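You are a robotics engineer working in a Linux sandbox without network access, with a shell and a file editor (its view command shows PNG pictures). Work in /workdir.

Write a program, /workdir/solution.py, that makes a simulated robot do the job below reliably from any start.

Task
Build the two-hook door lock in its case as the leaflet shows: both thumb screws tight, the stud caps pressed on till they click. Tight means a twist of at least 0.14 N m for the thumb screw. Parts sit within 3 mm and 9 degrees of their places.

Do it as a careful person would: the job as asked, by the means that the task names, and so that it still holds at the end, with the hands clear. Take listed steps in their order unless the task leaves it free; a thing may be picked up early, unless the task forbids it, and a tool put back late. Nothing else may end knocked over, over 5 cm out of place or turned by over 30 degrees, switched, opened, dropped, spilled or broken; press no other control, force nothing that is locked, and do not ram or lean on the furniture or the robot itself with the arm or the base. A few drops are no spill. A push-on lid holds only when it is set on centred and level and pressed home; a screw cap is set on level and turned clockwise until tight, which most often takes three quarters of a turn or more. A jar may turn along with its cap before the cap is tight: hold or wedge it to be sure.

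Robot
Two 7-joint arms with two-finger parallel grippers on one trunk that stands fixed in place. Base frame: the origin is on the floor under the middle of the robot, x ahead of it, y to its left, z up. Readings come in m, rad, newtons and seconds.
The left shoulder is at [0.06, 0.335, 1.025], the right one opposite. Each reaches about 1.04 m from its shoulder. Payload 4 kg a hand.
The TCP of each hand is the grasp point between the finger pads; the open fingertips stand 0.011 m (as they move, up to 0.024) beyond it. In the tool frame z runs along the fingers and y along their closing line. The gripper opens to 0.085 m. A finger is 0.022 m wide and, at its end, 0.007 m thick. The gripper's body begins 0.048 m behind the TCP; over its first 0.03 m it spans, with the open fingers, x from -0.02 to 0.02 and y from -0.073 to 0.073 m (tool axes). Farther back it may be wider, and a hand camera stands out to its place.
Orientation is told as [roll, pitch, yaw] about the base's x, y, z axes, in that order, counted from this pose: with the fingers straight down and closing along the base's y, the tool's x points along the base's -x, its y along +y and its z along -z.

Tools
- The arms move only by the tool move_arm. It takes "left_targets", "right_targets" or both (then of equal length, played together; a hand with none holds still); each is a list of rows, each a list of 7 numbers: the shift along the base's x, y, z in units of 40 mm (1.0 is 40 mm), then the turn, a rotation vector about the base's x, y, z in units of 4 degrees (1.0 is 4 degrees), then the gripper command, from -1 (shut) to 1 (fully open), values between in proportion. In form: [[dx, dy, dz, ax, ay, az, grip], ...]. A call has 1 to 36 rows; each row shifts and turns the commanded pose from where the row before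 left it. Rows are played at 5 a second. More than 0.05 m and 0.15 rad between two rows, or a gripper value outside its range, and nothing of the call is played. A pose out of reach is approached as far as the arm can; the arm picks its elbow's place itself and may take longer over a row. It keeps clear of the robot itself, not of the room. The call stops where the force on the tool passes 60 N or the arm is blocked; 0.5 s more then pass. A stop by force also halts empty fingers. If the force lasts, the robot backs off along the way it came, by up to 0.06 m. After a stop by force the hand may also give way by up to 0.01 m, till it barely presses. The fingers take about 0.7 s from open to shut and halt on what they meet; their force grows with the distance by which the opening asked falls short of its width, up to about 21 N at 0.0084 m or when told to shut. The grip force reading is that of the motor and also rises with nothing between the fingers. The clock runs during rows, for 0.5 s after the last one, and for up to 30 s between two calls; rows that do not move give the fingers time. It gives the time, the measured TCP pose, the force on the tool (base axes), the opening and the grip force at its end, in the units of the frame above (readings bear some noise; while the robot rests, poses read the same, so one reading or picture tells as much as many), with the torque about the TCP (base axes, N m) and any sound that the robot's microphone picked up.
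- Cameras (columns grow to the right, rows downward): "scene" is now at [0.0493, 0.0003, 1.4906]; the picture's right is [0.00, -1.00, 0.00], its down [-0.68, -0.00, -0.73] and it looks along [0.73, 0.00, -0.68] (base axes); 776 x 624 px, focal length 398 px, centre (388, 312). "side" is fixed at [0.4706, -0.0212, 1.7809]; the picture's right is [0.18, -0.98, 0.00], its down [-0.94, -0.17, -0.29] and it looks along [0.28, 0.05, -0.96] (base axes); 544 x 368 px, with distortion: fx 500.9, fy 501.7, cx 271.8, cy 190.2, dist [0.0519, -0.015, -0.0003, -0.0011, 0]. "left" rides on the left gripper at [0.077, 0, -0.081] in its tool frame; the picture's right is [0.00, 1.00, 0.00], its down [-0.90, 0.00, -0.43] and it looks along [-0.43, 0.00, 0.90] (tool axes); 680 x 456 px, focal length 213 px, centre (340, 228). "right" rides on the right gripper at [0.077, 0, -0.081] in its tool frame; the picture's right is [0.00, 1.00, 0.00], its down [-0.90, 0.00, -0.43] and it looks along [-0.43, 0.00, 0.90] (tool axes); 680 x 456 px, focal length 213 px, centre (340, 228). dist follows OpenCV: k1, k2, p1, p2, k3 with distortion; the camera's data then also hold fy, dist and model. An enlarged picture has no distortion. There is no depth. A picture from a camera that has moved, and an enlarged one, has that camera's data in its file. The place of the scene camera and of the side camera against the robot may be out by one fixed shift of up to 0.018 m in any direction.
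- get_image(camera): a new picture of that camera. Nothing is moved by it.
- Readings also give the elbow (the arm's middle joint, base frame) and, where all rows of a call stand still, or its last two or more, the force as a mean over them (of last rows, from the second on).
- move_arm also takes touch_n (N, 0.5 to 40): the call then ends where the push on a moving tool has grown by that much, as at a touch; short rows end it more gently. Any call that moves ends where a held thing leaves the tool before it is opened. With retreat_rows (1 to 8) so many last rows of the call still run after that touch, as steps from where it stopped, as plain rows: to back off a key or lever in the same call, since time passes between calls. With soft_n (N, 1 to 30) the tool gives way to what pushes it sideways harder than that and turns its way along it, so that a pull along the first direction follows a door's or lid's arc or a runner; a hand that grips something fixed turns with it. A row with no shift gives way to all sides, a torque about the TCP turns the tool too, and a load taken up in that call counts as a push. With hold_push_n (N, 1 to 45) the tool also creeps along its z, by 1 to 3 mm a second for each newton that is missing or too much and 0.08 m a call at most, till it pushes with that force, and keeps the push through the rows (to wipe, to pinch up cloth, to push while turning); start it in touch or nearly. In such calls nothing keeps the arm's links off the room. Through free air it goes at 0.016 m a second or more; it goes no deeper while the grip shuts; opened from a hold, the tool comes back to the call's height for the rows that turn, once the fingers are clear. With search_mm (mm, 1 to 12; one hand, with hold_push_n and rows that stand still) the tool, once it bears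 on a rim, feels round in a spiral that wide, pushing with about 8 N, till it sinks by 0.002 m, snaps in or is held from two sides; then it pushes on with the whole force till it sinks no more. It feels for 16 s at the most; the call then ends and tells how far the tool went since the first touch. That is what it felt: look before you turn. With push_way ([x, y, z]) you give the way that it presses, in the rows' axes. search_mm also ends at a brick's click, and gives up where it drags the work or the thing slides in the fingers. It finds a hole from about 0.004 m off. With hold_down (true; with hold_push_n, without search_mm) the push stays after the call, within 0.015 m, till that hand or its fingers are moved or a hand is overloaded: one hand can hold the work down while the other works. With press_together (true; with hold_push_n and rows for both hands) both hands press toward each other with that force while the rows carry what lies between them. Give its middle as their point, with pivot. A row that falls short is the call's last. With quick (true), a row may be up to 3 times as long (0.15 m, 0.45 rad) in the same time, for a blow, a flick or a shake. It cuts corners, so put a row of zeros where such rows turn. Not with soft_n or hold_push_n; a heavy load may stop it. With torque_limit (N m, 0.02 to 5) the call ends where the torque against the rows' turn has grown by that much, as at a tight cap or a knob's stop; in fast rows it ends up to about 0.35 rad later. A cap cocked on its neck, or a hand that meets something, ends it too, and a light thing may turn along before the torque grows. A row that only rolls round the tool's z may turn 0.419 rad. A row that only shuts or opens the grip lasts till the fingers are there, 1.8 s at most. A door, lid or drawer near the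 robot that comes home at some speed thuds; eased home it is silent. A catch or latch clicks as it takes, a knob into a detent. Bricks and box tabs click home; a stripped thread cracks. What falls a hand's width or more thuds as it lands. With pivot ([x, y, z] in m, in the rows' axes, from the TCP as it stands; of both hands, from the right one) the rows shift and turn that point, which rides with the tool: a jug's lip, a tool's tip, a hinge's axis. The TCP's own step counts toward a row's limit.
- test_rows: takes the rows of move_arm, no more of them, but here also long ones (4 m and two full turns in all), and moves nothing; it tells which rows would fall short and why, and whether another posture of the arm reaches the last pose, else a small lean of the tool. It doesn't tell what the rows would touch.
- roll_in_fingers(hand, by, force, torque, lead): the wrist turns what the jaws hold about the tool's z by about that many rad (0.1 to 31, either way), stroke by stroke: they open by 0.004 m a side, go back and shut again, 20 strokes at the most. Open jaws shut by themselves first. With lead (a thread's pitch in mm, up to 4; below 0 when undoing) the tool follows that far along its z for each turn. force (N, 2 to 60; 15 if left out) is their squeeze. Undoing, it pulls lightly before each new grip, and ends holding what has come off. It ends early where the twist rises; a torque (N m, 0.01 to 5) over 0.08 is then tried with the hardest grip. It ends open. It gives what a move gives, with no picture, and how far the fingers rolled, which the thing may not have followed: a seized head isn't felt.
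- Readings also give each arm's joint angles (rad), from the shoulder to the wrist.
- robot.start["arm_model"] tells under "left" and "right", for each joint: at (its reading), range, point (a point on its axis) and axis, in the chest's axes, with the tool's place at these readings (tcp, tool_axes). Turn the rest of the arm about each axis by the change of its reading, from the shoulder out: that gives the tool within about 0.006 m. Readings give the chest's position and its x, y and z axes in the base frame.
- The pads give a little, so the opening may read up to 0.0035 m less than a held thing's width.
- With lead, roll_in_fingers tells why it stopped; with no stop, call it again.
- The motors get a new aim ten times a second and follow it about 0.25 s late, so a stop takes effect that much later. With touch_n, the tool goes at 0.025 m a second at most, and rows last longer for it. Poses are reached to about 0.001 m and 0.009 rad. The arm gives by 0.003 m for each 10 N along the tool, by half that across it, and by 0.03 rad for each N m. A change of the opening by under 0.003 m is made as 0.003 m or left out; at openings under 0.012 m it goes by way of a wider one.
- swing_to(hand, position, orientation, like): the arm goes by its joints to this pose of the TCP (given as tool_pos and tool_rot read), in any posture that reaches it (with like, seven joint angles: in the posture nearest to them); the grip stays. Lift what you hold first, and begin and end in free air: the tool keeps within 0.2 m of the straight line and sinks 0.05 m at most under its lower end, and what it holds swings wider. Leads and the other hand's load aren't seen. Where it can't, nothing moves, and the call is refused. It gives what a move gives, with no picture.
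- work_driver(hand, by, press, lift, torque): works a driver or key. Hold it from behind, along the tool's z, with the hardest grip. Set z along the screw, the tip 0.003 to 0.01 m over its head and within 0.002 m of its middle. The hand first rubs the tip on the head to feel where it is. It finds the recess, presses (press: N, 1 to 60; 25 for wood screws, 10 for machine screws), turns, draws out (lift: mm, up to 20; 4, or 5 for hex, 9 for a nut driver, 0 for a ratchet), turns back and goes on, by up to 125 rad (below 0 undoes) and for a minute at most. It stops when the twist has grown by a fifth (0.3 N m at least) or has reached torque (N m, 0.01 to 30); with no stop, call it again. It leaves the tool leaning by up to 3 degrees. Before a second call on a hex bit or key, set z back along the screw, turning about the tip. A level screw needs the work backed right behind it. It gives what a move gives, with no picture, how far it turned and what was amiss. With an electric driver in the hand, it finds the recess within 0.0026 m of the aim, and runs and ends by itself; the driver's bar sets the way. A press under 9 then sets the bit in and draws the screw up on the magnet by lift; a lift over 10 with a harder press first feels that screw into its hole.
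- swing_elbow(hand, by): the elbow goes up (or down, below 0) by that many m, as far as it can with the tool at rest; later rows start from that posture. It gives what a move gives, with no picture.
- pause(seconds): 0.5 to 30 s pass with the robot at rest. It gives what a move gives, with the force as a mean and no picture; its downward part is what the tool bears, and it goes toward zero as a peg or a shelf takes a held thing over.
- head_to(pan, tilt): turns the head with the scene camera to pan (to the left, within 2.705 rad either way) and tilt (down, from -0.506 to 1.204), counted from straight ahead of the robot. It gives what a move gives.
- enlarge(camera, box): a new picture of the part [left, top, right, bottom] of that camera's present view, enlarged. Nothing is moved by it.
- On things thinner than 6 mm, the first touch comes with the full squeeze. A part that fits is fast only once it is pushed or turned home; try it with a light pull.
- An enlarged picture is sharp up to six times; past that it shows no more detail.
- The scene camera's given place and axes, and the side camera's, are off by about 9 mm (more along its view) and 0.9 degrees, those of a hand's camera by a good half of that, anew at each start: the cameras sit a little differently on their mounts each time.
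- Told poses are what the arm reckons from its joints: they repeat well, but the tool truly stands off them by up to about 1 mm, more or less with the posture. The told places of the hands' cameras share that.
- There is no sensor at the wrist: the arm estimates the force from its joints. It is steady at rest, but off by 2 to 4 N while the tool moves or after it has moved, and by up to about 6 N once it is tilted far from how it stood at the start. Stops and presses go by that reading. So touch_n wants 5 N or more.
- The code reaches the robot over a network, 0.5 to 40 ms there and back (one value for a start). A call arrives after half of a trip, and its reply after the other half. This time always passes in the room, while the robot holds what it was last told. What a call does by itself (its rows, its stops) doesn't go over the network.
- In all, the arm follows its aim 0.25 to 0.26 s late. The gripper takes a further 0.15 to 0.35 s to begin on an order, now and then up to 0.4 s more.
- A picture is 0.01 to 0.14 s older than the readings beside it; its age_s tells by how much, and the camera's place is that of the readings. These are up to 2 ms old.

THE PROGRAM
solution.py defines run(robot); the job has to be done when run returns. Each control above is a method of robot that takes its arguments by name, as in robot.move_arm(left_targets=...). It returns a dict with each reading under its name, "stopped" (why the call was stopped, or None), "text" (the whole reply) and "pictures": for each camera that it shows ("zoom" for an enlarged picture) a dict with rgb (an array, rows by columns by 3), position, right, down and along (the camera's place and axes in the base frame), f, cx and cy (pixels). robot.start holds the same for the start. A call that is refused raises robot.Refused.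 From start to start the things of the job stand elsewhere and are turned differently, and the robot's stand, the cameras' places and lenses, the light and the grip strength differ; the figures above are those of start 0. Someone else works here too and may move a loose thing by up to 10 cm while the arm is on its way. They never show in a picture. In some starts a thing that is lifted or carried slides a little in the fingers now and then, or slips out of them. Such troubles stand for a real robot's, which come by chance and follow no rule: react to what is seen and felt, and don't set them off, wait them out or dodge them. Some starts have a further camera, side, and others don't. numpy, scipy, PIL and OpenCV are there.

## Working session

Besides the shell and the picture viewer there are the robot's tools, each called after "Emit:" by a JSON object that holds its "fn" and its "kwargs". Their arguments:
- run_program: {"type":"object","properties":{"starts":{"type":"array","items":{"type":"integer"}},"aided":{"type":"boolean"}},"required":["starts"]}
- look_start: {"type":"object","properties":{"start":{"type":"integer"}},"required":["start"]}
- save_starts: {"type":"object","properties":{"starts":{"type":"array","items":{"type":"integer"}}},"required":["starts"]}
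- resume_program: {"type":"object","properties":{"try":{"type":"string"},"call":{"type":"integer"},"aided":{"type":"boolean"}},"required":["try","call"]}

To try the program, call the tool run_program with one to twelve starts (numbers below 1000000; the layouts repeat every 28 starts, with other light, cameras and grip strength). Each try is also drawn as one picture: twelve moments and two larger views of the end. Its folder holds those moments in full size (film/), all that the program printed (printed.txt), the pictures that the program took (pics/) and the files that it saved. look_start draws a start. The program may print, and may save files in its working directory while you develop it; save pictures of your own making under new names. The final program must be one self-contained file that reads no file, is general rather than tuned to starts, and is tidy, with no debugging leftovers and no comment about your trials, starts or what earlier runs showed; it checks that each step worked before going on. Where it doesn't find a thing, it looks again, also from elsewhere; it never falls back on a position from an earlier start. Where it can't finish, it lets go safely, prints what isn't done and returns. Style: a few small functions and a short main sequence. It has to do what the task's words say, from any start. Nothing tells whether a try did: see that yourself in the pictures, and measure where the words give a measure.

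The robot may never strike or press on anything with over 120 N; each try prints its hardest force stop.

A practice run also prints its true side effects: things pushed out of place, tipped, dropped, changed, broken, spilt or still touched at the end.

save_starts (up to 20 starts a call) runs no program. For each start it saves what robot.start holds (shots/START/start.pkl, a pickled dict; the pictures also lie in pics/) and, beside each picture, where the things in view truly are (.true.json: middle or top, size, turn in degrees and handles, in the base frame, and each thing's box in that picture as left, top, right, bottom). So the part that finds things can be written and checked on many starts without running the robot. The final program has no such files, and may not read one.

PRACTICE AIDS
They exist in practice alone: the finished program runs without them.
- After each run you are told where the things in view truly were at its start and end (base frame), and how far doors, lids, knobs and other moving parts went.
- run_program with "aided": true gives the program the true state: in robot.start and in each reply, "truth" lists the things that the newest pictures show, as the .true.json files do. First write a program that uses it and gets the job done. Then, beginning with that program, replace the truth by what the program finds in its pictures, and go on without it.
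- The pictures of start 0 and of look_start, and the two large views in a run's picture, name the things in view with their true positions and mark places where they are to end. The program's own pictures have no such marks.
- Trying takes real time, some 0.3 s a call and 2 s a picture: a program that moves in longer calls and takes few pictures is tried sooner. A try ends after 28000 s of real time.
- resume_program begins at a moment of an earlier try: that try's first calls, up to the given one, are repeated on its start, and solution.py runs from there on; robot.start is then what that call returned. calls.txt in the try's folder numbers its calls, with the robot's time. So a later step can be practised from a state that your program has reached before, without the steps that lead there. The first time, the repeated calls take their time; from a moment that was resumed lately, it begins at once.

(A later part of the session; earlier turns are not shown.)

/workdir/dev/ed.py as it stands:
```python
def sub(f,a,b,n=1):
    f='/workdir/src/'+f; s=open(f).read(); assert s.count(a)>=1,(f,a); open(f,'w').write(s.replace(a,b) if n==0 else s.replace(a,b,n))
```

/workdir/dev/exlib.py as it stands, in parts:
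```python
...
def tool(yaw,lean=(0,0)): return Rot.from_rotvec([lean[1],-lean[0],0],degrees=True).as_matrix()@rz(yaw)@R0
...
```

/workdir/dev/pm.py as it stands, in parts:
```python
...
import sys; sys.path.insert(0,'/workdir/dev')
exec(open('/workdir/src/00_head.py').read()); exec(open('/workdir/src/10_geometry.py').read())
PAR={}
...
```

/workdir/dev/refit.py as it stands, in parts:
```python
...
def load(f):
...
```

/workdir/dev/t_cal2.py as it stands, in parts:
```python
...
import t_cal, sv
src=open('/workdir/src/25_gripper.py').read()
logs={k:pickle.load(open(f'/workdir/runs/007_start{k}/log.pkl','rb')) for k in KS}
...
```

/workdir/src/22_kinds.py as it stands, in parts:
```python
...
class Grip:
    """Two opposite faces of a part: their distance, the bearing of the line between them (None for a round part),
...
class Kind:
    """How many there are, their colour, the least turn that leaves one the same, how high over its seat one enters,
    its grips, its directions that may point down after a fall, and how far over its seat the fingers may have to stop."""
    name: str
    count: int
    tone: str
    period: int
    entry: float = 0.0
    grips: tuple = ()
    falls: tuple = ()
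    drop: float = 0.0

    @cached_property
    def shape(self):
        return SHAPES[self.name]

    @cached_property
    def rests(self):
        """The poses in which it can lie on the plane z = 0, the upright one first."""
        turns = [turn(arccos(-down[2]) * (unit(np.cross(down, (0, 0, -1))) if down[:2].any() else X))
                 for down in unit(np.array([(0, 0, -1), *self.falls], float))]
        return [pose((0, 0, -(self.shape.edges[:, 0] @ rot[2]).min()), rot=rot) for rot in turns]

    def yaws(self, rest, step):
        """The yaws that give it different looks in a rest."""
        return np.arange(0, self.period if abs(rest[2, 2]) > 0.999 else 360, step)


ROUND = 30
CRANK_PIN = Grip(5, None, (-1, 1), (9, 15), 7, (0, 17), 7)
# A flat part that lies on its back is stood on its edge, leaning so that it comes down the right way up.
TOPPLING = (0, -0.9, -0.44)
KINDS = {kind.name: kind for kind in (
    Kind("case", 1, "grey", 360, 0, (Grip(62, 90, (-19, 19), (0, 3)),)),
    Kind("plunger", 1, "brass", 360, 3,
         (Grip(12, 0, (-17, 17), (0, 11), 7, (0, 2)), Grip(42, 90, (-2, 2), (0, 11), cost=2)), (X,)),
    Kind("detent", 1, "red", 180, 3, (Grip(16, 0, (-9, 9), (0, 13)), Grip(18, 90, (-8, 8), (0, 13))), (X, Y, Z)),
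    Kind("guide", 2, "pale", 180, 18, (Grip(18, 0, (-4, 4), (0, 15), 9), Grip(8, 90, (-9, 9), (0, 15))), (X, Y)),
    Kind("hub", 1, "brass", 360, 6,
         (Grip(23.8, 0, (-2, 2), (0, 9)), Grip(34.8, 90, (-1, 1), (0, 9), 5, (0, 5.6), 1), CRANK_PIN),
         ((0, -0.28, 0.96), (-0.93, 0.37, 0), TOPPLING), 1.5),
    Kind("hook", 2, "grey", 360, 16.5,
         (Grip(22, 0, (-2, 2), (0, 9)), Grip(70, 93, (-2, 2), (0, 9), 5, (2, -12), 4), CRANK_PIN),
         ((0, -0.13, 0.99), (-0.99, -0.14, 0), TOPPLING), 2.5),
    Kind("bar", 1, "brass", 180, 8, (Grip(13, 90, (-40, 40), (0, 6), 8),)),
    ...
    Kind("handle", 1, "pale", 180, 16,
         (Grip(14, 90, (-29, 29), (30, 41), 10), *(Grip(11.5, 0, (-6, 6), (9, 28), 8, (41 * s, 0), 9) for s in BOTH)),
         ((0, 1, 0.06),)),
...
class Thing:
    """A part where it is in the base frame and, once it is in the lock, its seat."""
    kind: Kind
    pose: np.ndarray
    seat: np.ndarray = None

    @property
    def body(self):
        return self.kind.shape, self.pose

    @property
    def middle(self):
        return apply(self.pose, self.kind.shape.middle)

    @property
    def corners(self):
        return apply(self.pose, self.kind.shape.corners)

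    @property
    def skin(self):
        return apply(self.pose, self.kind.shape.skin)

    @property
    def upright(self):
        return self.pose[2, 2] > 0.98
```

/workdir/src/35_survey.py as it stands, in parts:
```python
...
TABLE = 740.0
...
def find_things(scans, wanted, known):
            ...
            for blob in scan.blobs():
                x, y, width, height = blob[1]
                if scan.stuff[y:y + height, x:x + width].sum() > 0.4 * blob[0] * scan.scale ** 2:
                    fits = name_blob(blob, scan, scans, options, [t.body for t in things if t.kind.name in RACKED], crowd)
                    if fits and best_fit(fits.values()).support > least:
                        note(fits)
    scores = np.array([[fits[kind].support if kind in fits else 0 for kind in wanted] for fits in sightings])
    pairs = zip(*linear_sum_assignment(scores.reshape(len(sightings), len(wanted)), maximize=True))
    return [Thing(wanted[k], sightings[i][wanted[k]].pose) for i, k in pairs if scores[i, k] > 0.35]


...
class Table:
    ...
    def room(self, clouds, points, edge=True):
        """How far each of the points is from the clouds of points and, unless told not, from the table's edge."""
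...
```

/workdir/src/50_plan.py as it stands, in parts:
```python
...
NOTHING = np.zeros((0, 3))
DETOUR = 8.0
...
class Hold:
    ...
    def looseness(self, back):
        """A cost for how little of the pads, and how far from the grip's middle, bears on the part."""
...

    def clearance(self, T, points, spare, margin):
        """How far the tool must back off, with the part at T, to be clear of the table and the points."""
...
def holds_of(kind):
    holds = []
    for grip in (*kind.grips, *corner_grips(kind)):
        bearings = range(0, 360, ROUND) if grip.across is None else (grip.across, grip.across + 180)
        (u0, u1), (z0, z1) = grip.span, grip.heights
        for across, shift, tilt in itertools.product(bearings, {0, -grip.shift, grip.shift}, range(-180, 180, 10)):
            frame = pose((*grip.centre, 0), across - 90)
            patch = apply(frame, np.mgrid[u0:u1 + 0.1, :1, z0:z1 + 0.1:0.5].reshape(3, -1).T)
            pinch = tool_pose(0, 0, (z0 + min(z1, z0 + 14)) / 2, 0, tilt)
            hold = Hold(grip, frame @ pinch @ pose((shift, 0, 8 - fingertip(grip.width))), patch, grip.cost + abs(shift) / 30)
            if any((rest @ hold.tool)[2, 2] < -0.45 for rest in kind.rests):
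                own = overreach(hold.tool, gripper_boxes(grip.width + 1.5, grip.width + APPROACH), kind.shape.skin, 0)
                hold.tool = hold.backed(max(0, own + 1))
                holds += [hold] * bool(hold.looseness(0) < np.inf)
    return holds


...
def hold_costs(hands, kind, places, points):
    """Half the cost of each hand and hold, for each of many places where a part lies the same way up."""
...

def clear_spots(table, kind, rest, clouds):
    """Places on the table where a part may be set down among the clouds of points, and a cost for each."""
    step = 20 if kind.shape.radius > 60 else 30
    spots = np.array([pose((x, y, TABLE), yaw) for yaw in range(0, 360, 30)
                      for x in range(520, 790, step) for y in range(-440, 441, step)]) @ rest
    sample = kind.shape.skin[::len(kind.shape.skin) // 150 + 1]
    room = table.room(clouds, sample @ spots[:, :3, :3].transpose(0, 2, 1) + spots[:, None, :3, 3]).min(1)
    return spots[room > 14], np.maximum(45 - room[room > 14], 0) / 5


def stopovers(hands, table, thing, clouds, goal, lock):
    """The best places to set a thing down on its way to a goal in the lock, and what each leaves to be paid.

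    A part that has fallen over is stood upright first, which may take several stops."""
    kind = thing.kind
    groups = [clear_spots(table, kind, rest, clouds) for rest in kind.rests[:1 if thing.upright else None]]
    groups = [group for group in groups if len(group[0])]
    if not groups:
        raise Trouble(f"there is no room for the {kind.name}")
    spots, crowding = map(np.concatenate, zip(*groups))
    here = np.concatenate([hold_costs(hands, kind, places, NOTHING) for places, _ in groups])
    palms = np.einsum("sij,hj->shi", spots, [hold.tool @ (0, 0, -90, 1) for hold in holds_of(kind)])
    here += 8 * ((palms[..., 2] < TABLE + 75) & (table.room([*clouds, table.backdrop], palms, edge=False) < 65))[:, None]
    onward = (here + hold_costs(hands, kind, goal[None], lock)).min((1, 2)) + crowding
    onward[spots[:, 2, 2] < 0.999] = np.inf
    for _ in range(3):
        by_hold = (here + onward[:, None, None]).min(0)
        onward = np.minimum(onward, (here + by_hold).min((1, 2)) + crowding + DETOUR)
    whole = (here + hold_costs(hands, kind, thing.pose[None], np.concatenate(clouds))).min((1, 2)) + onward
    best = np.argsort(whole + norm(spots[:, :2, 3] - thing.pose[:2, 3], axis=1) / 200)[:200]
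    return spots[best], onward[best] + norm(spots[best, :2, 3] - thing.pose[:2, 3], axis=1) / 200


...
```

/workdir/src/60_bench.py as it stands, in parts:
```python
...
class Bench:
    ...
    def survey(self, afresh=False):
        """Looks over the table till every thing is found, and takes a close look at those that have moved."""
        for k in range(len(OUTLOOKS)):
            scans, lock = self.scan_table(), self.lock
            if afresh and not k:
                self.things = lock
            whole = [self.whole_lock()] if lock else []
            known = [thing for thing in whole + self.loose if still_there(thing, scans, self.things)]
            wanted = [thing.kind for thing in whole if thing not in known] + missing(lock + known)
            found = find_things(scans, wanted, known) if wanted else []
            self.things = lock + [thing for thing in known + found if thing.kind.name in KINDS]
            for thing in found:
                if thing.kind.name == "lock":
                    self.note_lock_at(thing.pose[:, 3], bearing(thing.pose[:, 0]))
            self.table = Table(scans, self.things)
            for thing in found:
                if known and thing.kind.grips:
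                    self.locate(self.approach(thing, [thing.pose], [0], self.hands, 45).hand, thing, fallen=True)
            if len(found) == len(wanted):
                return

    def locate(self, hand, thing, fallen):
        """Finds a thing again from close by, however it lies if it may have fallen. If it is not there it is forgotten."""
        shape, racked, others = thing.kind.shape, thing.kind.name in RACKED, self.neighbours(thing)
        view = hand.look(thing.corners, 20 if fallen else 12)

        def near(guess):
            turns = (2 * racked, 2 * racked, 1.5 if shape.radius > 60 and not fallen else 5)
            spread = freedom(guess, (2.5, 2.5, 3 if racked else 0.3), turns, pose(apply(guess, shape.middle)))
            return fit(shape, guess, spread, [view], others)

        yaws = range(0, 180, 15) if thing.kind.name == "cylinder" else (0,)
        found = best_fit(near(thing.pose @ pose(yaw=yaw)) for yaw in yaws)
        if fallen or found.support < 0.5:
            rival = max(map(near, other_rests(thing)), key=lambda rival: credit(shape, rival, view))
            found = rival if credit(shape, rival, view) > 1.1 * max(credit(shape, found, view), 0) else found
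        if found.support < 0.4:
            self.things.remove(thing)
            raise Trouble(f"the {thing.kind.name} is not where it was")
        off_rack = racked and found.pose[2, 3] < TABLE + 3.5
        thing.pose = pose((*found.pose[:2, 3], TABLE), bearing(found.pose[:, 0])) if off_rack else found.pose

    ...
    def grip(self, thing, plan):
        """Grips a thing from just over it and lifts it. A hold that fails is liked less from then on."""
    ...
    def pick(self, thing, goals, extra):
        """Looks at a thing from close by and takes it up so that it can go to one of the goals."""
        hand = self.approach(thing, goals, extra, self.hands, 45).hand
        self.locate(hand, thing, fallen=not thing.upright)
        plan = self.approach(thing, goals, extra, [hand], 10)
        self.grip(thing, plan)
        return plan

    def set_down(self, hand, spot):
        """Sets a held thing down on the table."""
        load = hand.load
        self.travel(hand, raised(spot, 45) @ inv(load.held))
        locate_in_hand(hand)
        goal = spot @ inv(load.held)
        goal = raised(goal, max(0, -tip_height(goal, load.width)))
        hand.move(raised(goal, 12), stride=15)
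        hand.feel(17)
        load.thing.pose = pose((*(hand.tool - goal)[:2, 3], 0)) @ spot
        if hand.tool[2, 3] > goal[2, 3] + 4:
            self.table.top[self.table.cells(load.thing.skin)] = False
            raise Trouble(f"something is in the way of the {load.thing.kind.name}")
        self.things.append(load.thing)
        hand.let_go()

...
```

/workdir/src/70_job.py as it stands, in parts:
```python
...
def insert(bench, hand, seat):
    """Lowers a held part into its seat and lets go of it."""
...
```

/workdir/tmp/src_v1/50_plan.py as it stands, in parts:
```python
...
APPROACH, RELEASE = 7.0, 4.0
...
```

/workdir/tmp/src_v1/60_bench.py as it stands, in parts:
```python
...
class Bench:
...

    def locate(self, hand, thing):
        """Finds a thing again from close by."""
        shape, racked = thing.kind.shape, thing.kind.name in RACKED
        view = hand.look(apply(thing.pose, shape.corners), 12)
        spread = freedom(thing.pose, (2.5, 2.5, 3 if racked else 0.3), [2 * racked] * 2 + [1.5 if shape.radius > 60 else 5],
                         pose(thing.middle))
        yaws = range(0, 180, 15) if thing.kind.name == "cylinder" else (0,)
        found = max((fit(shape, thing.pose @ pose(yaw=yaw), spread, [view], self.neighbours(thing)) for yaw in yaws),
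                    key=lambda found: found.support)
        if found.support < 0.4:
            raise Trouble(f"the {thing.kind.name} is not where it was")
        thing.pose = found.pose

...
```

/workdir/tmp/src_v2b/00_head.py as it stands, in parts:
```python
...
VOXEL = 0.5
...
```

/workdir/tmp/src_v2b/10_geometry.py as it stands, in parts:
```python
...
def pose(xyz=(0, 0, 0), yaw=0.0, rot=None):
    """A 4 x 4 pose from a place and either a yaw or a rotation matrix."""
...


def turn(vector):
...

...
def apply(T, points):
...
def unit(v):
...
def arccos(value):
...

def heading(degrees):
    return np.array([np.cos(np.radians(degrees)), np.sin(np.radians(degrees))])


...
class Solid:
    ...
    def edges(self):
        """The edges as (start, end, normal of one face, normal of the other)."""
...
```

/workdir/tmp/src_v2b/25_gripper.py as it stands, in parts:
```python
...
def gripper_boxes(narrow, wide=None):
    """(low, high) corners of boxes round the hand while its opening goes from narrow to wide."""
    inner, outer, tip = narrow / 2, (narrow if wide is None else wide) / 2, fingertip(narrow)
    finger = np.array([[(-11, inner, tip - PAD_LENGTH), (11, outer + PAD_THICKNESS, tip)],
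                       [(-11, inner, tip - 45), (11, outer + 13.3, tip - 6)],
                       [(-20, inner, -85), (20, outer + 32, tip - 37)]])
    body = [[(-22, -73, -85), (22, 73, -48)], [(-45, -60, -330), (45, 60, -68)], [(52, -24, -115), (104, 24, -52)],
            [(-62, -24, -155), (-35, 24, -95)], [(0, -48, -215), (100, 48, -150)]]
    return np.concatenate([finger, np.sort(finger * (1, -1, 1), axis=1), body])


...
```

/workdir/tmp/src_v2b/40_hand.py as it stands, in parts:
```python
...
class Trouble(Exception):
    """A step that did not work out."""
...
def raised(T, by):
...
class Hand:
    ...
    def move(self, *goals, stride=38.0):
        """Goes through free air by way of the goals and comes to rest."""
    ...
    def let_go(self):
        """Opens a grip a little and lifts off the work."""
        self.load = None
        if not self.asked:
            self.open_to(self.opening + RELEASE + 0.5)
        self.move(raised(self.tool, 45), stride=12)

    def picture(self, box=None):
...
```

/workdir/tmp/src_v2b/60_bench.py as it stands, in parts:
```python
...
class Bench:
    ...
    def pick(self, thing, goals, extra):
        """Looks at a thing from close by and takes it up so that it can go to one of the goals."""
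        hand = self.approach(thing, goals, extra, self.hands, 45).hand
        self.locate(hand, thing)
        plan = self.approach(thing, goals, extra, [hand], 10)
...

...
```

```bash
cd /workdir/dev && python - <<'EOF'
from ed import sub
sub('25_gripper.py','[(-45, -60, -330), (45, 60, -68)]','[(-45, -60, -330), (45, 60, -78)]')
sub('22_kinds.py','''# A flat part that lies on its back is stood on its edge, leaning so that it comes down the right way up.
TOPPLING = (0, -0.9, -0.44)
''','')
sub('22_kinds.py','((0, -0.28, 0.96), (-0.93, 0.37, 0), TOPPLING), 1.5)','((0, -0.28, 0.96),), 1.5)')
sub('22_kinds.py','((0, -0.13, 0.99), (-0.99, -0.14, 0), TOPPLING), 2.5)','((0, -0.13, 0.99),), 2.5)')
sub('22_kinds.py','''    @cached_property
    def rests(self):
        """The poses in which it can lie on the plane z = 0, the upright one first."""
        turns = [turn(arccos(-down[2]) * (unit(np.cross(down, (0, 0, -1))) if down[:2].any() else X))
                 for down in unit(np.array([(0, 0, -1), *self.falls], float))]
        return [pose((0, 0, -(self.shape.edges[:, 0] @ rot[2]).min()), rot=rot) for rot in turns]
''','''    def grounded(self, rot):
        """Its pose, so turned, on the plane z = 0."""
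        return pose((0, 0, -(self.shape.edges[:, 0] @ rot[2]).min()), rot=rot)

    @cached_property
    def rests(self):
        """The poses in which it can lie, the upright one first."""
        return [self.grounded(righting(-unit(np.array(down, float)))) for down in (-Z, *self.falls)]

    def leans(self, rest):
        """The poses in which it may be let go to come down into a rest: tipped towards each rest that is less upright."""
        leans = [rest]
        for up in (rest[:3, :3] @ other[2, :3] for other in self.rests if other[2, 2] < rest[2, 2] - 0.01):
            tipped = [self.grounded(turn(by * unit(np.cross(up, Z))) @ rest[:3, :3]) for by in range(90)]
            balance = np.argmax([apply(T, self.shape.skin.mean(0))[2] for T in tipped])
            leans += [tipped[balance - 15]] if balance > 20 else []
        return leans

    def settled(self, T):
        """Where it comes to lie when it is let go at T, on the table."""
        up = max((T[:3, :3] @ rest[2, :3] for rest in self.rests), key=lambda up: up[2])
        pivot = min(apply(T, self.shape.edges[:, 0]), key=lambda point: point[2])
        return pose(pivot, rot=righting(up)) @ pose(-pivot) @ T
''')
sub('10_geometry.py','''def heading(degrees):''','''def righting(up):
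    """The least turn that makes a direction point straight up."""
    return turn(arccos(up[2]) * (unit(np.cross(up, Z)) if norm(up[:2]) > 1e-6 else X))


def heading(degrees):''')
sub('50_plan.py','''    kind = thing.kind
    groups = [clear_spots(table, kind, rest, clouds) for rest in kind.rests[:1 if thing.upright else None]]
    groups = [group for group in groups if len(group[0])]
    if not groups:
        raise Trouble(f"there is no room for the {kind.name}")
    spots, crowding = map(np.concatenate, zip(*groups))
    here = np.concatenate([hold_costs(hands, kind, places, NOTHING) for places, _ in groups])
    palms = np.einsum("sij,hj->shi", spots, [hold.tool @ (0, 0, -90, 1) for hold in holds_of(kind)])
    here += 8 * ((palms[..., 2] < TABLE + 75) & (table.room([*clouds, table.backdrop], palms, edge=False) < 65))[:, None]
    onward = (here + hold_costs(hands, kind, goal[None], lock)).min((1, 2)) + crowding
    onward[spots[:, 2, 2] < 0.999] = np.inf
    for _ in range(3):
        by_hold = (here + onward[:, None, None]).min(0)
        onward = np.minimum(onward, (here + by_hold).min((1, 2)) + crowding + DETOUR)
    whole = (here + hold_costs(hands, kind, thing.pose[None], np.concatenate(clouds))).min((1, 2)) + onward
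    best = np.argsort(whole + norm(spots[:, :2, 3] - thing.pose[:2, 3], axis=1) / 200)[:200]
    return spots[best], onward[best] + norm(spots[best, :2, 3] - thing.pose[:2, 3], axis=1) / 200
''','''    kind, groups = thing.kind, []

    def costs_at(places):
        palms = np.einsum("sij,hj->shi", places, [hold.tool @ (0, 0, -90, 1) for hold in holds_of(kind)])
        cramped = (palms[..., 2] < TABLE + 75) & (table.room([*clouds, table.backdrop], palms, edge=False) < 65)
        return hold_costs(hands, kind, places, NOTHING) + np.float32(8) * cramped[:, None]

    for rest in kind.rests[:1 if thing.upright else None]:
        places, crowding = clear_spots(table, kind, rest, clouds, 2000 if thing.upright else 500)
        leaving, lying = costs_at(places), np.full(len(places), 0 if rest is kind.rests[0] else np.inf)
        for lean in [rest] if thing.upright else kind.leans(rest):
            spots = places @ inv(rest) @ lean
            groups.append((spots, crowding, lying, leaving, leaving if lean is rest else costs_at(spots)))
    spots, crowding, lying, leaving, arriving = map(np.concatenate, zip(*groups))
    onward = (leaving + hold_costs(hands, kind, goal[None], lock)).min((1, 2)) + crowding + lying
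    for _ in range(3):
        by_hold = (arriving + onward[:, None, None]).min(0)
        onward = np.minimum(onward, (leaving + by_hold).min((1, 2)) + crowding + DETOUR)
    onward += norm(spots[:, :2, 3] - thing.pose[:2, 3], axis=1) / 200
    whole = (arriving + hold_costs(hands, kind, thing.pose[None], np.concatenate(clouds))).min((1, 2)) + onward
    best = np.argsort(whole)[:200]
    return spots[best], onward[best]
''')
sub('50_plan.py','''def clear_spots(table, kind, rest, clouds):
    """Places on the table where a part may be set down among the clouds of points, and a cost for each."""''','''def clear_spots(table, kind, rest, clouds, most=2000):
    """The roomiest places on the table where a part may be set down among the clouds of points, and a cost for each."""''')
sub('50_plan.py','''    return spots[room > 14], np.maximum(45 - room[room > 14], 0) / 5
''','''    if room.max() <= 14:
        raise Trouble(f"there is no room for the {kind.name}")
    best = np.argsort(np.random.default_rng(0).uniform(0, 15, len(room)) - np.minimum(room, 45))
    best = best[room[best] > 14][:most]
    return spots[best], np.maximum(45 - room[best], 0) / 5
''')
sub('60_bench.py','load.thing.pose = pose((*(hand.tool - goal)[:2, 3], 0)) @ spot','load.thing.pose = load.thing.kind.settled(pose((*(hand.tool - goal)[:2, 3], 0)) @ spot)')
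sub('22_kinds.py','''    """A part where it is in the base frame and, once it is in the lock, its seat."""
    kind: Kind
    pose: np.ndarray
    seat: np.ndarray = None
''','''    """A part where it is in the base frame, its seat once it is in the lock, and whether it may have had a fall."""
    kind: Kind
    pose: np.ndarray
    seat: np.ndarray = None
    fallen: bool = False
''')
sub('35_survey.py','Thing(wanted[k], sightings[i][wanted[k]].pose) for i, k in pairs if scores[i, k] > 0.35]','Thing(wanted[k], sightings[i][wanted[k]].pose, fallen=bool(known)) for i, k in pairs if scores[i, k] > 0.35]')
sub('60_bench.py','def locate(self, hand, thing, fallen):','def locate(self, hand, thing):')
sub('60_bench.py','20 if fallen else 12','20 if thing.fallen else 12')
sub('60_bench.py','and not fallen else 5','and not thing.fallen else 5')
sub('60_bench.py','if fallen or found.support < 0.5:','if thing.fallen or found.support < 0.5:')
sub('60_bench.py','if known and thing.kind.grips:','if thing.fallen and thing.kind.grips:')
sub('60_bench.py','.hand, thing, fallen=True)','.hand, thing)')
sub('60_bench.py','self.locate(hand, thing, fallen=not thing.upright)','self.locate(hand, thing)')
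EOF
cd .. && cat > dev/t_holds.py <<'EOF'
import sys; sys.path.insert(0,'/workdir/dev')
from lib import *
for name in sys.argv[1:]:
    kind=KINDS[name]; H=holds_of(kind); P=pose((600,0,TABLE))
    def at(r): return np.array([h.looseness(h.clearance(P@r,NOTHING,RELEASE,.5)) for h in H]),np.array([arccos(-(r@h.tool)[2,2]) for h in H])
    print(name,len(H))
    for j,rj in enumerate(kind.rests):
      for l in kind.leans(rj):
        cj,tj=at(l)
        for i,ri in enumerate(kind.rests):
            if ri[2,2]>=rj[2,2]-.01: continue
            ci,ti=at(ri); c=np.maximum(ci,cj)+np.array([h.cost for h in H])+sum((t/42)**2+t/20+99*(t>61.9) for t in(ti,tj)); k=c.argmin()
            if np.isfinite(c[k]): print('  ',i,'->',j,f'lean {arccos(l[2,:3]@rj[2,:3]):.0f}',np.isfinite(c).sum(),f'{c[k]:.1f} w{H[k].grip.width:.0f} tilt {ti[k]:.0f} {tj[k]:.0f} loose {ci[k]:.1f} {cj[k]:.1f}')
EOF
python dev/t_holds.py hub hook handle faceplate screw spindle cap cylinder guide detent lever plunger
```

```text
hub 558
hook 550
   1 -> 0 lean 67 3 10.1 w22 tilt 53 53 loose 1.7 1.5
handle 90
   1 -> 0 lean 0 2 21.2 w12 tilt 33 60 loose 4.6 4.6
   1 -> 0 lean 9 2 20.2 w12 tilt 33 51 loose 4.6 4.6
faceplate 266
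   1 -> 0 lean 0 16 23.8 w20 tilt 30 60 loose 1.5 1.5
   1 -> 0 lean 25 48 21.0 w20 tilt 40 25 loose 1.5 1.5
screw 1086
   1 -> 0 lean 0 8 8.5 w20 tilt 30 60 loose 1.4 1.4
   3 -> 0 lean 0 66 5.2 w20 tilt 27 30 loose 1.4 1.4
   1 -> 0 lean 0 8 8.5 w20 tilt 30 60 loose 1.4 1.4
   3 -> 0 lean 0 66 5.2 w20 tilt 27 30 loose 1.4 1.4
   2 -> 1 lean 0 2 9.8 w20 tilt 60 30 loose 2.4 2.5
   2 -> 1 lean 17 9 7.2 w20 tilt 20 53 loose 1.7 1.4
   1 -> 3 lean 0 37 3.4 w20 tilt 20 13 loose 1.4 1.4
   1 -> 3 lean 50 46 2.4 w20 tilt 10 7 loose 1.4 1.4
   2 -> 3 lean 50 9 7.2 w20 tilt 20 53 loose 1.7 1.4
   1 -> 3 lean 50 46 2.4 w20 tilt 10 7 loose 1.4 1.4
   2 -> 3 lean 50 9 7.2 w20 tilt 20 53 loose 1.7 1.4
spindle 210
   1 -> 0 lean 0 6 9.2 w8 tilt 30 60 loose 2.2 1.4
cap 1086
   1 -> 0 lean 37 16 5.7 w14 tilt 20 33 loose 1.8 2.2
   2 -> 1 lean 0 1 11.4 w14 tilt 30 60 loose 4.2 1.9
   2 -> 1 lean 17 9 7.3 w14 tilt 30 43 loose 1.7 2.0
cylinder 1086
   1 -> 0 lean 0 6 8.6 w17 tilt 60 30 loose 1.6 1.4
   1 -> 0 lean 19 16 6.6 w17 tilt 30 41 loose 1.6 1.4
   1 -> 0 lean 0 6 8.6 w17 tilt 60 30 loose 1.6 1.4
   2 -> 1 lean 0 5 8.6 w17 tilt 60 30 loose 1.4 1.6
   2 -> 1 lean 39 157 4.7 w17 tilt 30 21 loose 1.4 1.4
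guide 1110
   1 -> 0 lean 0 8 9.0 w8 tilt 60 30 loose 2.0 1.8
   2 -> 0 lean 0 1 11.7 w18 tilt 60 30 loose 2.2 4.3
   1 -> 0 lean 37 30 5.2 w8 tilt 20 33 loose 1.8 1.8
   1 -> 0 lean 10 6 9.1 w8 tilt 60 31 loose 2.0 1.9
   2 -> 0 lean 10 4 8.3 w18 tilt 30 50 loose 2.4 2.3
detent 1578
   1 -> 0 lean 0 5 9.4 w18 tilt 30 60 loose 2.1 1.7
   2 -> 0 lean 0 6 9.1 w16 tilt 60 30 loose 2.1 1.8
   1 -> 0 lean 37 28 5.3 w18 tilt 20 33 loose 1.8 1.8
   2 -> 0 lean 37 1 15.2 w16 tilt 60 46 loose 2.1 6.6
   2 -> 0 lean 40 32 5.0 w16 tilt 20 30 loose 1.8 1.8
   1 -> 0 lean 0 5 9.4 w18 tilt 30 60 loose 2.1 1.7
   2 -> 0 lean 0 6 9.1 w16 tilt 60 30 loose 2.1 1.8
   3 -> 1 lean 0 5 9.4 w18 tilt 60 30 loose 1.7 2.1
   3 -> 1 lean 22 21 6.5 w18 tilt 30 38 loose 1.7 1.6
   3 -> 2 lean 0 6 9.1 w16 tilt 30 60 loose 1.8 2.1
   3 -> 2 lean 18 17 6.9 w16 tilt 30 42 loose 1.8 1.7
lever 1236
   1 -> 0 lean 0 2 14.7 w40 tilt 60 30 loose 5.5 2.6
   2 -> 0 lean 0 2 14.7 w40 tilt 60 30 loose 5.5 2.6
   1 -> 0 lean 30 20 10.6 w40 tilt 41 21 loose 4.2 2.4
   2 -> 0 lean 30 20 10.6 w40 tilt 41 21 loose 4.2 2.4
   1 -> 0 lean 0 2 14.7 w40 tilt 60 30 loose 5.5 2.6
   2 -> 0 lean 0 2 14.7 w40 tilt 60 30 loose 5.5 2.6
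   3 -> 1 lean 0 3 21.4 w40 tilt 30 60 loose 1.8 2.2
   3 -> 1 lean 27 47 7.9 w40 tilt 30 34 loose 1.4 1.5
   3 -> 2 lean 0 3 21.4 w40 tilt 30 60 loose 1.8 2.2
   3 -> 2 lean 27 47 7.9 w40 tilt 30 34 loose 1.4 1.5
plunger 474
   1 -> 0 lean 32 13 8.2 w42 tilt 30 28 loose 2.4 1.5
```

```bash
cd /workdir/dev && python - <<'EOF'
from ed import sub
sub('22_kinds.py','''            balance = np.argmax([apply(T, self.shape.skin.mean(0))[2] for T in tipped])
            leans += [tipped[balance - 15]] if balance > 20 else []
''','''            rise = np.diff([apply(T, self.shape.centroid)[2] for T in tipped])
            balance = 5 + np.argmax(rise[5:] < 0)
            leans += [tipped[balance - 17]] if balance > 22 else []
''')
sub('10_geometry.py','''    @cached_property
    def core(self):''','''    @cached_property
    def centroid(self):
        return np.argwhere(self.filled).mean(0) * VOXEL + self.corner

    @cached_property
    def core(self):''')
sub('50_plan.py','{0, -grip.shift, grip.shift}','set(grip.shift * np.linspace(-1, 1, 5))')
EOF
cd .. && python dev/t_holds.py hub hook handle screw spindle cap cylinder guide lever plunger | grep -v "lean 0 .* -> 1"
```

```text
hub 902
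hook 894
   1 -> 0 lean 65 4 13.8 w22 tilt 53 55 loose 5.1 3.5
handle 142
   1 -> 0 lean 0 2 21.2 w12 tilt 33 60 loose 4.6 4.6
screw 1810
   1 -> 0 lean 0 13 8.5 w20 tilt 30 60 loose 1.4 1.4
   3 -> 0 lean 0 109 5.2 w20 tilt 27 30 loose 1.4 1.4
   2 -> 1 lean 0 3 9.8 w20 tilt 60 30 loose 2.4 2.5
   2 -> 1 lean 13 11 7.7 w20 tilt 20 57 loose 1.7 1.6
   1 -> 3 lean 0 62 3.4 w20 tilt 20 13 loose 1.4 1.4
spindle 350
   1 -> 0 lean 0 11 9.1 w8 tilt 50 40 loose 2.2 1.5
cap 1810
   1 -> 0 lean 0 1 12.7 w14 tilt 60 30 loose 2.7 5.5
   1 -> 0 lean 33 25 6.0 w14 tilt 40 17 loose 1.9 1.6
   2 -> 1 lean 0 3 9.8 w14 tilt 30 60 loose 2.4 2.7
   2 -> 1 lean 13 11 7.6 w14 tilt 20 57 loose 1.5 1.6
cylinder 1810
   1 -> 0 lean 0 10 8.6 w17 tilt 60 30 loose 1.6 1.4
   1 -> 0 lean 18 25 6.7 w17 tilt 30 42 loose 1.6 1.4
   2 -> 1 lean 0 9 8.6 w17 tilt 60 30 loose 1.4 1.6
   2 -> 1 lean 38 249 4.8 w17 tilt 30 22 loose 1.4 1.4
guide 1850
   1 -> 0 lean 0 14 9.0 w8 tilt 60 30 loose 2.0 1.8
   2 -> 0 lean 0 3 9.7 w18 tilt 60 30 loose 2.5 1.7
   1 -> 0 lean 33 47 5.6 w8 tilt 30 27 loose 1.8 1.7
   1 -> 0 lean 7 11 9.1 w8 tilt 60 31 loose 2.0 1.8
   2 -> 0 lean 7 7 8.5 w18 tilt 50 33 loose 2.2 2.1
lever 2060
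   1 -> 0 lean 0 2 14.7 w40 tilt 60 30 loose 5.5 2.6
   2 -> 0 lean 0 2 14.7 w40 tilt 60 30 loose 5.5 2.6
   1 -> 0 lean 26 28 10.7 w40 tilt 31 34 loose 4.1 3.0
   2 -> 0 lean 26 28 10.7 w40 tilt 31 34 loose 4.1 3.0
   3 -> 1 lean 0 4 21.4 w40 tilt 30 60 loose 1.8 2.2
   3 -> 1 lean 26 73 8.0 w40 tilt 40 25 loose 1.4 1.4
   3 -> 2 lean 0 4 21.4 w40 tilt 30 60 loose 1.8 2.2
   3 -> 2 lean 26 73 8.0 w40 tilt 40 25 loose 1.4 1.4
plunger 790
   1 -> 0 lean 0 1 12.9 w42 tilt 60 30 loose 3.8 3.1
   1 -> 0 lean 31 22 8.2 w42 tilt 40 19 loose 2.0 1.6
```

```bash
cd /workdir/dev && python - <<'EOF'
from ed import sub
sub('22_kinds.py','Grip(11.5, 0, (-6, 6), (9, 28), 8, (41 * s, 0), 9)','Grip(12.3, 0, (-6, 6), (9, 25), 12, (40.5 * s, 0), 9)')
sub('22_kinds.py','CRANK_PIN = Grip(5, None, (-1, 1), (9, 15), 7, (0, 17), 7)','ON_CRANK = (Grip(5, None, (-1, 1), (9, 15), 7, (0, 17), 7), Grip(12, 0, (-3, 3), (0, 9), 6, (0, 14), 8))')
sub('22_kinds.py',' CRANK_PIN)',' *ON_CRANK)',0)
EOF
cd .. && python dev/t_holds.py hub hook handle; (python dev/t_fall.py 1 hub hook faceplate handle plunger detent guide > tmp/f1.txt 2>&1 & python dev/t_fall.py 1 screw spindle lever cylinder cap > tmp/f2.txt 2>&1; wait; cat tmp/f1.txt tmp/f2.txt)
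```

```text
hub 998
hook 1016
   1 -> 0 lean 65 13 13.8 w22 tilt 53 55 loose 5.1 3.5
handle 172
   1 -> 0 lean 0 2 20.3 w12 tilt 33 60 loose 3.7 3.7
hub 1 [730. 160.]  no hand can take the hub there  2s 
hub 1 [ 700. -440.]  no hand can take the hub there  2s 
hook 1 [ 580. -440.]  ok hook:r22/3/29>TABLE(lying) hook:r22/53/20>TABLE(lying) hook:r22/0/2 6s {('plunger', 4)}
hook 1 [670. 220.]  ok hook:l22/-3/25>TABLE(lying) hook:l22/53/17>TABLE(lying) hook:l22/0/2 7s {('plunger', 1)}
faceplate 1 [540. 320.]  ok face:l20/-20/24>TABLE(lying) face:l4/0/1 3s 
faceplate 1 [580. 320.]  ok face:l20/-20/23>TABLE(lying) face:l4/0/1 4s 
handle 1 [740.   0.]  ok hand:r12.3/27/48>TABLE(lying) hand:r12.3/-33/22>TABLE hand:r14/0/1 5s {('handle', 3)}
handle 1 [ 580. -340.]  ok hand:r12.3/-33/24>TABLE hand:r14/0/1 2s {('handle', 3)}
plunger 1 [ 580. -380.]  ok plun:r42/-30/10>TABLE(lying) plun:r12/-0/3 3s {('hook', 'plunger')}
plunger 1 [700. 100.]  ok plun:l42/0/10>TABLE(lying) plun:l12/-0/3 3s {('hook', 'plunger')}
detent 1 [ 670. -320.]  ok dete:r18/20/7>TABLE(lying) dete:r18/0/1 8s 
detent 1 [700. 190.]  ok dete:l18/20/7>TABLE(lying) dete:l18/0/1 8s 
detent 2 [760. -50.]  ok dete:l16/20/18>TABLE(lying) dete:r16/-30/7>TABLE(lying) dete:l18/0/1 15s 
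detent 2 [ 520. -260.]  ok dete:r16/-20/7>TABLE(lying) dete:r18/0/1 6s 
detent 3 [760. -50.]  ok dete:r16/40/22>TABLE(lying) dete:l16/30/7>TABLE(lying) dete:l18/0/1 15s 
detent 3 [730.  10.]  ok dete:r18/-30/21>TABLE(lying) dete:l18/30/7>TABLE(lying) dete:l18/0/1 15s 
guide 1 [ 580. -380.]  ok guid:r8/-30/8>TABLE(lying) guid:r18/0/2 5s 
guide 1 [580. 190.]  ok guid:l8/-20/8>TABLE(lying) guid:l18/0/2 5s 
guide 2 [ 700. -380.]  ok guid:r18/50/11>TABLE guid:r18/0/2 5s 
guide 2 [ 610. -380.]  ok guid:r18/-30/11>TABLE guid:r18/0/2 5s 
screw 1 [640. 190.]  ok scre:l19.8/20/18>TABLE(lying) scre:l19.8/-27/7>TABLE scre:l19.8/0/1 10s 
screw 1 [520. 250.]  ok scre:l19.8/-30/10>TABLE scre:l19.8/0/1 6s 
screw 2 [520. 250.]  ok scre:l19.8/-20/26>TABLE(lying) scre:l19.8/-30/10>TABLE scre:l19.8/0/1 10s 
screw 2 [520. 430.]  ok scre:l19.8/-20/26>TABLE(lying) scre:l19.8/-30/10>TABLE scre:l19.8/0/1 8s 
screw 3 [550. 250.]  ok scre:l19.8/-27/7>TABLE scre:l19.8/0/1 5s 
screw 3 [580. 190.]  ok scre:l19.8/-27/7>TABLE scre:l19.8/0/1 6s 
spindle 1 [640. 280.]  ok spin:l8/50/11>TABLE spin:l8/0/1 3s 
spindle 1 [ 700. -110.]  ok spin:r8/0/20>TABLE(lying) spin:r8/50/11>TABLE spin:r8/0/1 5s 
lever 1 [760. 100.]  ok leve:l40.5/50/13>TABLE(lying) leve:l19/0/2 9s 
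lever 1 [ 550. -410.]  ok leve:r40.5/-30/13>TABLE(lying) leve:r19/0/1 6s 
lever 2 [ 580. -440.]  ok leve:r40.5/-10/14>TABLE(lying) leve:r19/0/1 7s 
lever 2 [550. 340.]  ok leve:l40.5/30/13>TABLE(lying) leve:l19/0/1 6s 
lever 3 [610. 400.]  ok leve:l40.5/40/28>TABLE(lying) leve:l40.5/-30/13>TABLE(lying) leve:l19/0/1 11s 
lever 3 [ 550. -440.]  ok leve:r40.5/40/28>TABLE(lying) leve:r40.5/30/13>TABLE(lying) leve:r19/0/1 12s 
cylinder 1 [ 550. -200.]  ok cyli:r17/40/8>TABLE(lying) cyli:r17/0/1 6s 
cylinder 1 [ 550. -230.]  ok cyli:r17/40/8>TABLE(lying) cyli:r17/0/1 6s 
cylinder 2 [610. 310.]  ok cyli:l17/-30/21>TABLE(lying) cyli:l17/-30/8>TABLE(lying) cyli:l17/0/1 9s 
cylinder 2 [ 640. -410.]  ok cyli:r17/-10/22>TABLE(lying) cyli:r17/-30/8>TABLE(lying) cyli:r17/0/1 9s 
cap 1 [ 550. -440.]  ok cap:r14/20/8>TABLE(lying) cap:r14/0/1 5s 
cap 1 [610. 220.]  ok cap:l14/40/7>TABLE(lying) cap:l14/0/1 6s 
cap 2 [ 610. -410.]  ok cap:r14/-20/25>TABLE(lying) cap:r14/-10/8>TABLE(lying) cap:r14/0/1 10s 
cap 2 [580. 310.]  ok cap:l14/-20/23>TABLE(lying) cap:l14/30/8>TABLE(lying) cap:l14/0/1 12s 
```

```bash
cd /workdir/dev && python - <<'EOF'
from ed import sub
sub('40_hand.py','''        self.move(raised(self.tool, 45), stride=12)
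''','''        clear = self.tool @ pose((0, 0, -20))
        self.move(clear, raised(clear, 25), stride=12)
''')
EOF
cd .. && python - <<'EOF'
import sys; sys.path.insert(0,'dev')
from lib import *
for n,k in KINDS.items():
    if k.falls: print(n,k.shape.centroid,[[round(arccos(l[2,:3]@r[2,:3])) for l in k.leans(r)] for r in k.rests])
k=KINDS['hub']; P=pose((600,0,TABLE)); l=k.leans(k.rests[0])[-1]
for h in holds_of(k):
    t=[arccos(-(r@h.tool)[2,2]) for r in (k.rests[1],l)]
    if max(t)<63: print(h.grip.width,np.round(t),[round(h.clearance(P@r,NOTHING,RELEASE,.5),1) for r in (k.rests[1],l)],h.tool[:3,3],[round(h.looseness(b),1) for b in (0,2,4,6,8)])
EOF
```

```text
plunger [0.   0.98 5.48] [[0, 31], [0]]
detent [-0.   -0.    6.46] [[0, 36, 40], [0, 22], [0, 19], [0]]
guide [0. 0. 8.] [[0, 33, 7], [0], [0]]
hub [0.04 4.75 4.76] [[0, 57], [0]]
hook [  2.37 -15.07   4.61] [[0, 65], [0]]
faceplate [  0.68 -12.22   8.08] [[0, 27], [0]]
screw [ 0.   -0.02 15.69] [[0], [0, 13], [0], [0]]
spindle [ 0.    0.   21.12] [[0], [0]]
lever [10.91 -0.01  8.17] [[0, 26, 26], [0, 26], [0, 26], [0]]
cylinder [ 0.   -0.01 10.8 ] [[0, 18], [0, 38], [0]]
handle [ 0.   -0.   23.07] [[0], [0]]
cap [0.   0.01 5.96] [[0, 33], [0, 13], [0]]
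23.8 [44. 63.] [np.float64(8.8), np.float64(99.0)] [-0.   13.92 -3.54] [np.float64(1.4), np.float64(1.4), np.float64(1.4), np.float64(1.7), np.float64(2.6)]
23.8 [54. 53.] [np.float64(11.2), np.float64(59.4)] [-0.   15.11 -1.  ] [np.float64(1.4), np.float64(1.4), np.float64(1.4), np.float64(1.9), np.float64(3.1)]
23.8 [44. 63.] [np.float64(6.0), np.float64(99.0)] [-0.   12.42 -6.14] [np.float64(1.4), np.float64(1.4), np.float64(1.4), np.float64(1.7), np.float64(2.6)]
23.8 [54. 53.] [np.float64(7.1), np.float64(63.4)] [-0.   14.08 -3.82] [np.float64(1.4), np.float64(1.4), np.float64(1.4), np.float64(1.9), np.float64(3.1)]
23.8 [44. 63.] [np.float64(3.1), np.float64(99.0)] [-0.   10.92 -8.73] [np.float64(1.4), np.float64(1.4), np.float64(1.4), np.float64(1.7), np.float64(2.6)]
23.8 [54. 53.] [np.float64(3.0), np.float64(67.4)] [-0.   13.05 -6.64] [np.float64(1.4), np.float64(1.4), np.float64(1.4), np.float64(1.9), np.float64(3.1)]
23.8 [44. 63.] [np.float64(14.6), np.float64(99.0)] [-0.   16.92  1.66] [np.float64(1.4), np.float64(1.4), np.float64(1.7), np.float64(2.3), np.float64(3.2)]
23.8 [54. 53.] [np.float64(19.3), np.float64(51.4)] [-0.   17.16  4.64] [np.float64(1.4), np.float64(1.4), np.float64(1.8), np.float64(2.4), np.float64(3.7)]
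23.8 [44. 63.] [np.float64(11.7), np.float64(99.0)] [-0.   15.42 -0.94] [np.float64(1.4), np.float64(1.4), np.float64(1.5), np.float64(1.8), np.float64(2.6)]
23.8 [54. 53.] [np.float64(15.2), np.float64(55.4)] [-0.   16.13  1.82] [np.float64(1.4), np.float64(1.4), np.float64(1.5), np.float64(2.0), np.float64(3.1)]
23.8 [54. 53.] [np.float64(71.0), np.float64(3.1)] [ 0.   15.11 -1.  ] [np.float64(1.4), np.float64(1.4), np.float64(1.4), np.float64(1.9), np.float64(3.1)]
23.8 [44. 63.] [np.float64(29.2), np.float64(3.7)] [ 0.   13.92 -3.54] [np.float64(1.4), np.float64(1.4), np.float64(1.4), np.float64(1.7), np.float64(2.6)]
23.8 [54. 53.] [np.float64(75.1), np.float64(0.0)] [ 0.   16.13  1.82] [np.float64(1.4), np.float64(1.4), np.float64(1.5), np.float64(2.0), np.float64(3.1)]
23.8 [44. 63.] [np.float64(32.1), np.float64(0.0)] [ 0.   15.42 -0.94] [np.float64(1.4), np.float64(1.4), np.float64(1.5), np.float64(1.8), np.float64(2.6)]
23.8 [54. 53.] [np.float64(79.2), np.float64(0.0)] [ 0.   17.16  4.64] [np.float64(1.4), np.float64(1.4), np.float64(1.8), np.float64(2.4), np.float64(3.7)]
23.8 [44. 63.] [np.float64(35.0), np.float64(0.0)] [ 0.   16.92  1.66] [np.float64(1.4), np.float64(1.4), np.float64(1.7), np.float64(2.3), np.float64(3.2)]
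23.8 [54. 53.] [np.float64(62.8), np.float64(11.0)] [ 0.   13.05 -6.64] [np.float64(1.4), np.float64(1.4), np.float64(1.4), np.float64(1.9), np.float64(3.1)]
23.8 [44. 63.] [np.float64(23.5), np.float64(15.5)] [ 0.   10.92 -8.73] [np.float64(1.4), np.float64(1.4), np.float64(1.4), np.float64(1.7), np.float64(2.6)]
23.8 [54. 53.] [np.float64(66.9), np.float64(7.1)] [ 0.   14.08 -3.82] [np.float64(1.4), np.float64(1.4), np.float64(1.4), np.float64(1.9), np.float64(3.1)]
23.8 [44. 63.] [np.float64(26.4), np.float64(9.6)] [ 0.   12.42 -6.14] [np.float64(1.4), np.float64(1.4), np.float64(1.4), np.float64(1.7), np.float64(2.6)]
12 [44. 63.] [np.float64(0.0), np.float64(88.8)] [-0.   34.35 -7.25] [np.float64(1.9), np.float64(3.0), np.float64(6.1), inf, inf]
12 [54. 53.] [np.float64(0.0), np.float64(33.4)] [-0.   35.2  -3.21] [np.float64(1.7), np.float64(2.7), np.float64(4.9), inf, inf]
12 [44. 63.] [np.float64(0.0), np.float64(94.7)] [-0.   32.85 -9.84] [np.float64(1.9), np.float64(3.0), np.float64(6.1), inf, inf]
12 [54. 53.] [np.float64(0.0), np.float64(37.4)] [-0.   34.17 -6.03] [np.float64(1.7), np.float64(2.7), np.float64(4.9), inf, inf]
12 [44. 63.] [np.float64(0.0), np.float64(99.0)] [ -0.    31.35 -12.44] [np.float64(1.9), np.float64(3.0), np.float64(6.1), inf, inf]
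12 [54. 53.] [np.float64(0.0), np.float64(41.4)] [-0.   33.14 -8.85] [np.float64(1.7), np.float64(2.6), np.float64(4.9), inf, inf]
12 [44. 63.] [np.float64(3.1), np.float64(78.0)] [-0.   36.48 -1.55] [np.float64(2.0), np.float64(2.8), np.float64(4.2), inf, inf]
12 [54. 53.] [np.float64(6.6), np.float64(25.4)] [-0.   37.25  2.42] [np.float64(2.1), np.float64(3.1), np.float64(5.3), inf, inf]
12 [44. 63.] [np.float64(0.0), np.float64(82.9)] [-0.   35.85 -4.65] [np.float64(1.9), np.float64(3.0), np.float64(6.1), inf, inf]
12 [54. 53.] [np.float64(2.5), np.float64(29.4)] [-0.   36.22 -0.4 ] [np.float64(1.9), np.float64(2.7), np.float64(4.9), inf, inf]
12 [54. 53.] [np.float64(57.9), np.float64(0.0)] [ 0.   35.2  -3.21] [np.float64(1.7), np.float64(2.7), np.float64(4.9), inf, inf]
12 [44. 63.] [np.float64(16.4), np.float64(0.0)] [ 0.   34.35 -7.25] [np.float64(1.9), np.float64(3.0), np.float64(6.1), inf, inf]
12 [54. 53.] [np.float64(62.0), np.float64(0.0)] [ 0.   36.22 -0.4 ] [np.float64(1.9), np.float64(2.7), np.float64(4.9), inf, inf]
12 [44. 63.] [np.float64(19.3), np.float64(0.0)] [ 0.   35.85 -4.65] [np.float64(1.9), np.float64(3.0), np.float64(6.1), inf, inf]
12 [54. 53.] [np.float64(66.1), np.float64(0.0)] [ 0.   37.25  2.42] [np.float64(2.1), np.float64(3.1), np.float64(5.3), inf, inf]
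12 [44. 63.] [np.float64(23.1), np.float64(0.0)] [ 0.   36.48 -1.55] [np.float64(2.0), np.float64(2.8), np.float64(4.2), inf, inf]
12 [54. 53.] [np.float64(49.7), np.float64(0.0)] [ 0.   33.14 -8.85] [np.float64(1.7), np.float64(2.6), np.float64(4.9), inf, inf]
12 [44. 63.] [np.float64(10.6), np.float64(0.0)] [  0.    31.35 -12.44] [np.float64(1.9), np.float64(3.0), np.float64(6.1), inf, inf]
12 [54. 53.] [np.float64(53.8), np.float64(0.0)] [ 0.   34.17 -6.03] [np.float64(1.7), np.float64(2.7), np.float64(4.9), inf, inf]
12 [44. 63.] [np.float64(13.5), np.float64(0.0)] [ 0.   32.85 -9.84] [np.float64(1.9), np.float64(3.0), np.float64(6.1), inf, inf]
```

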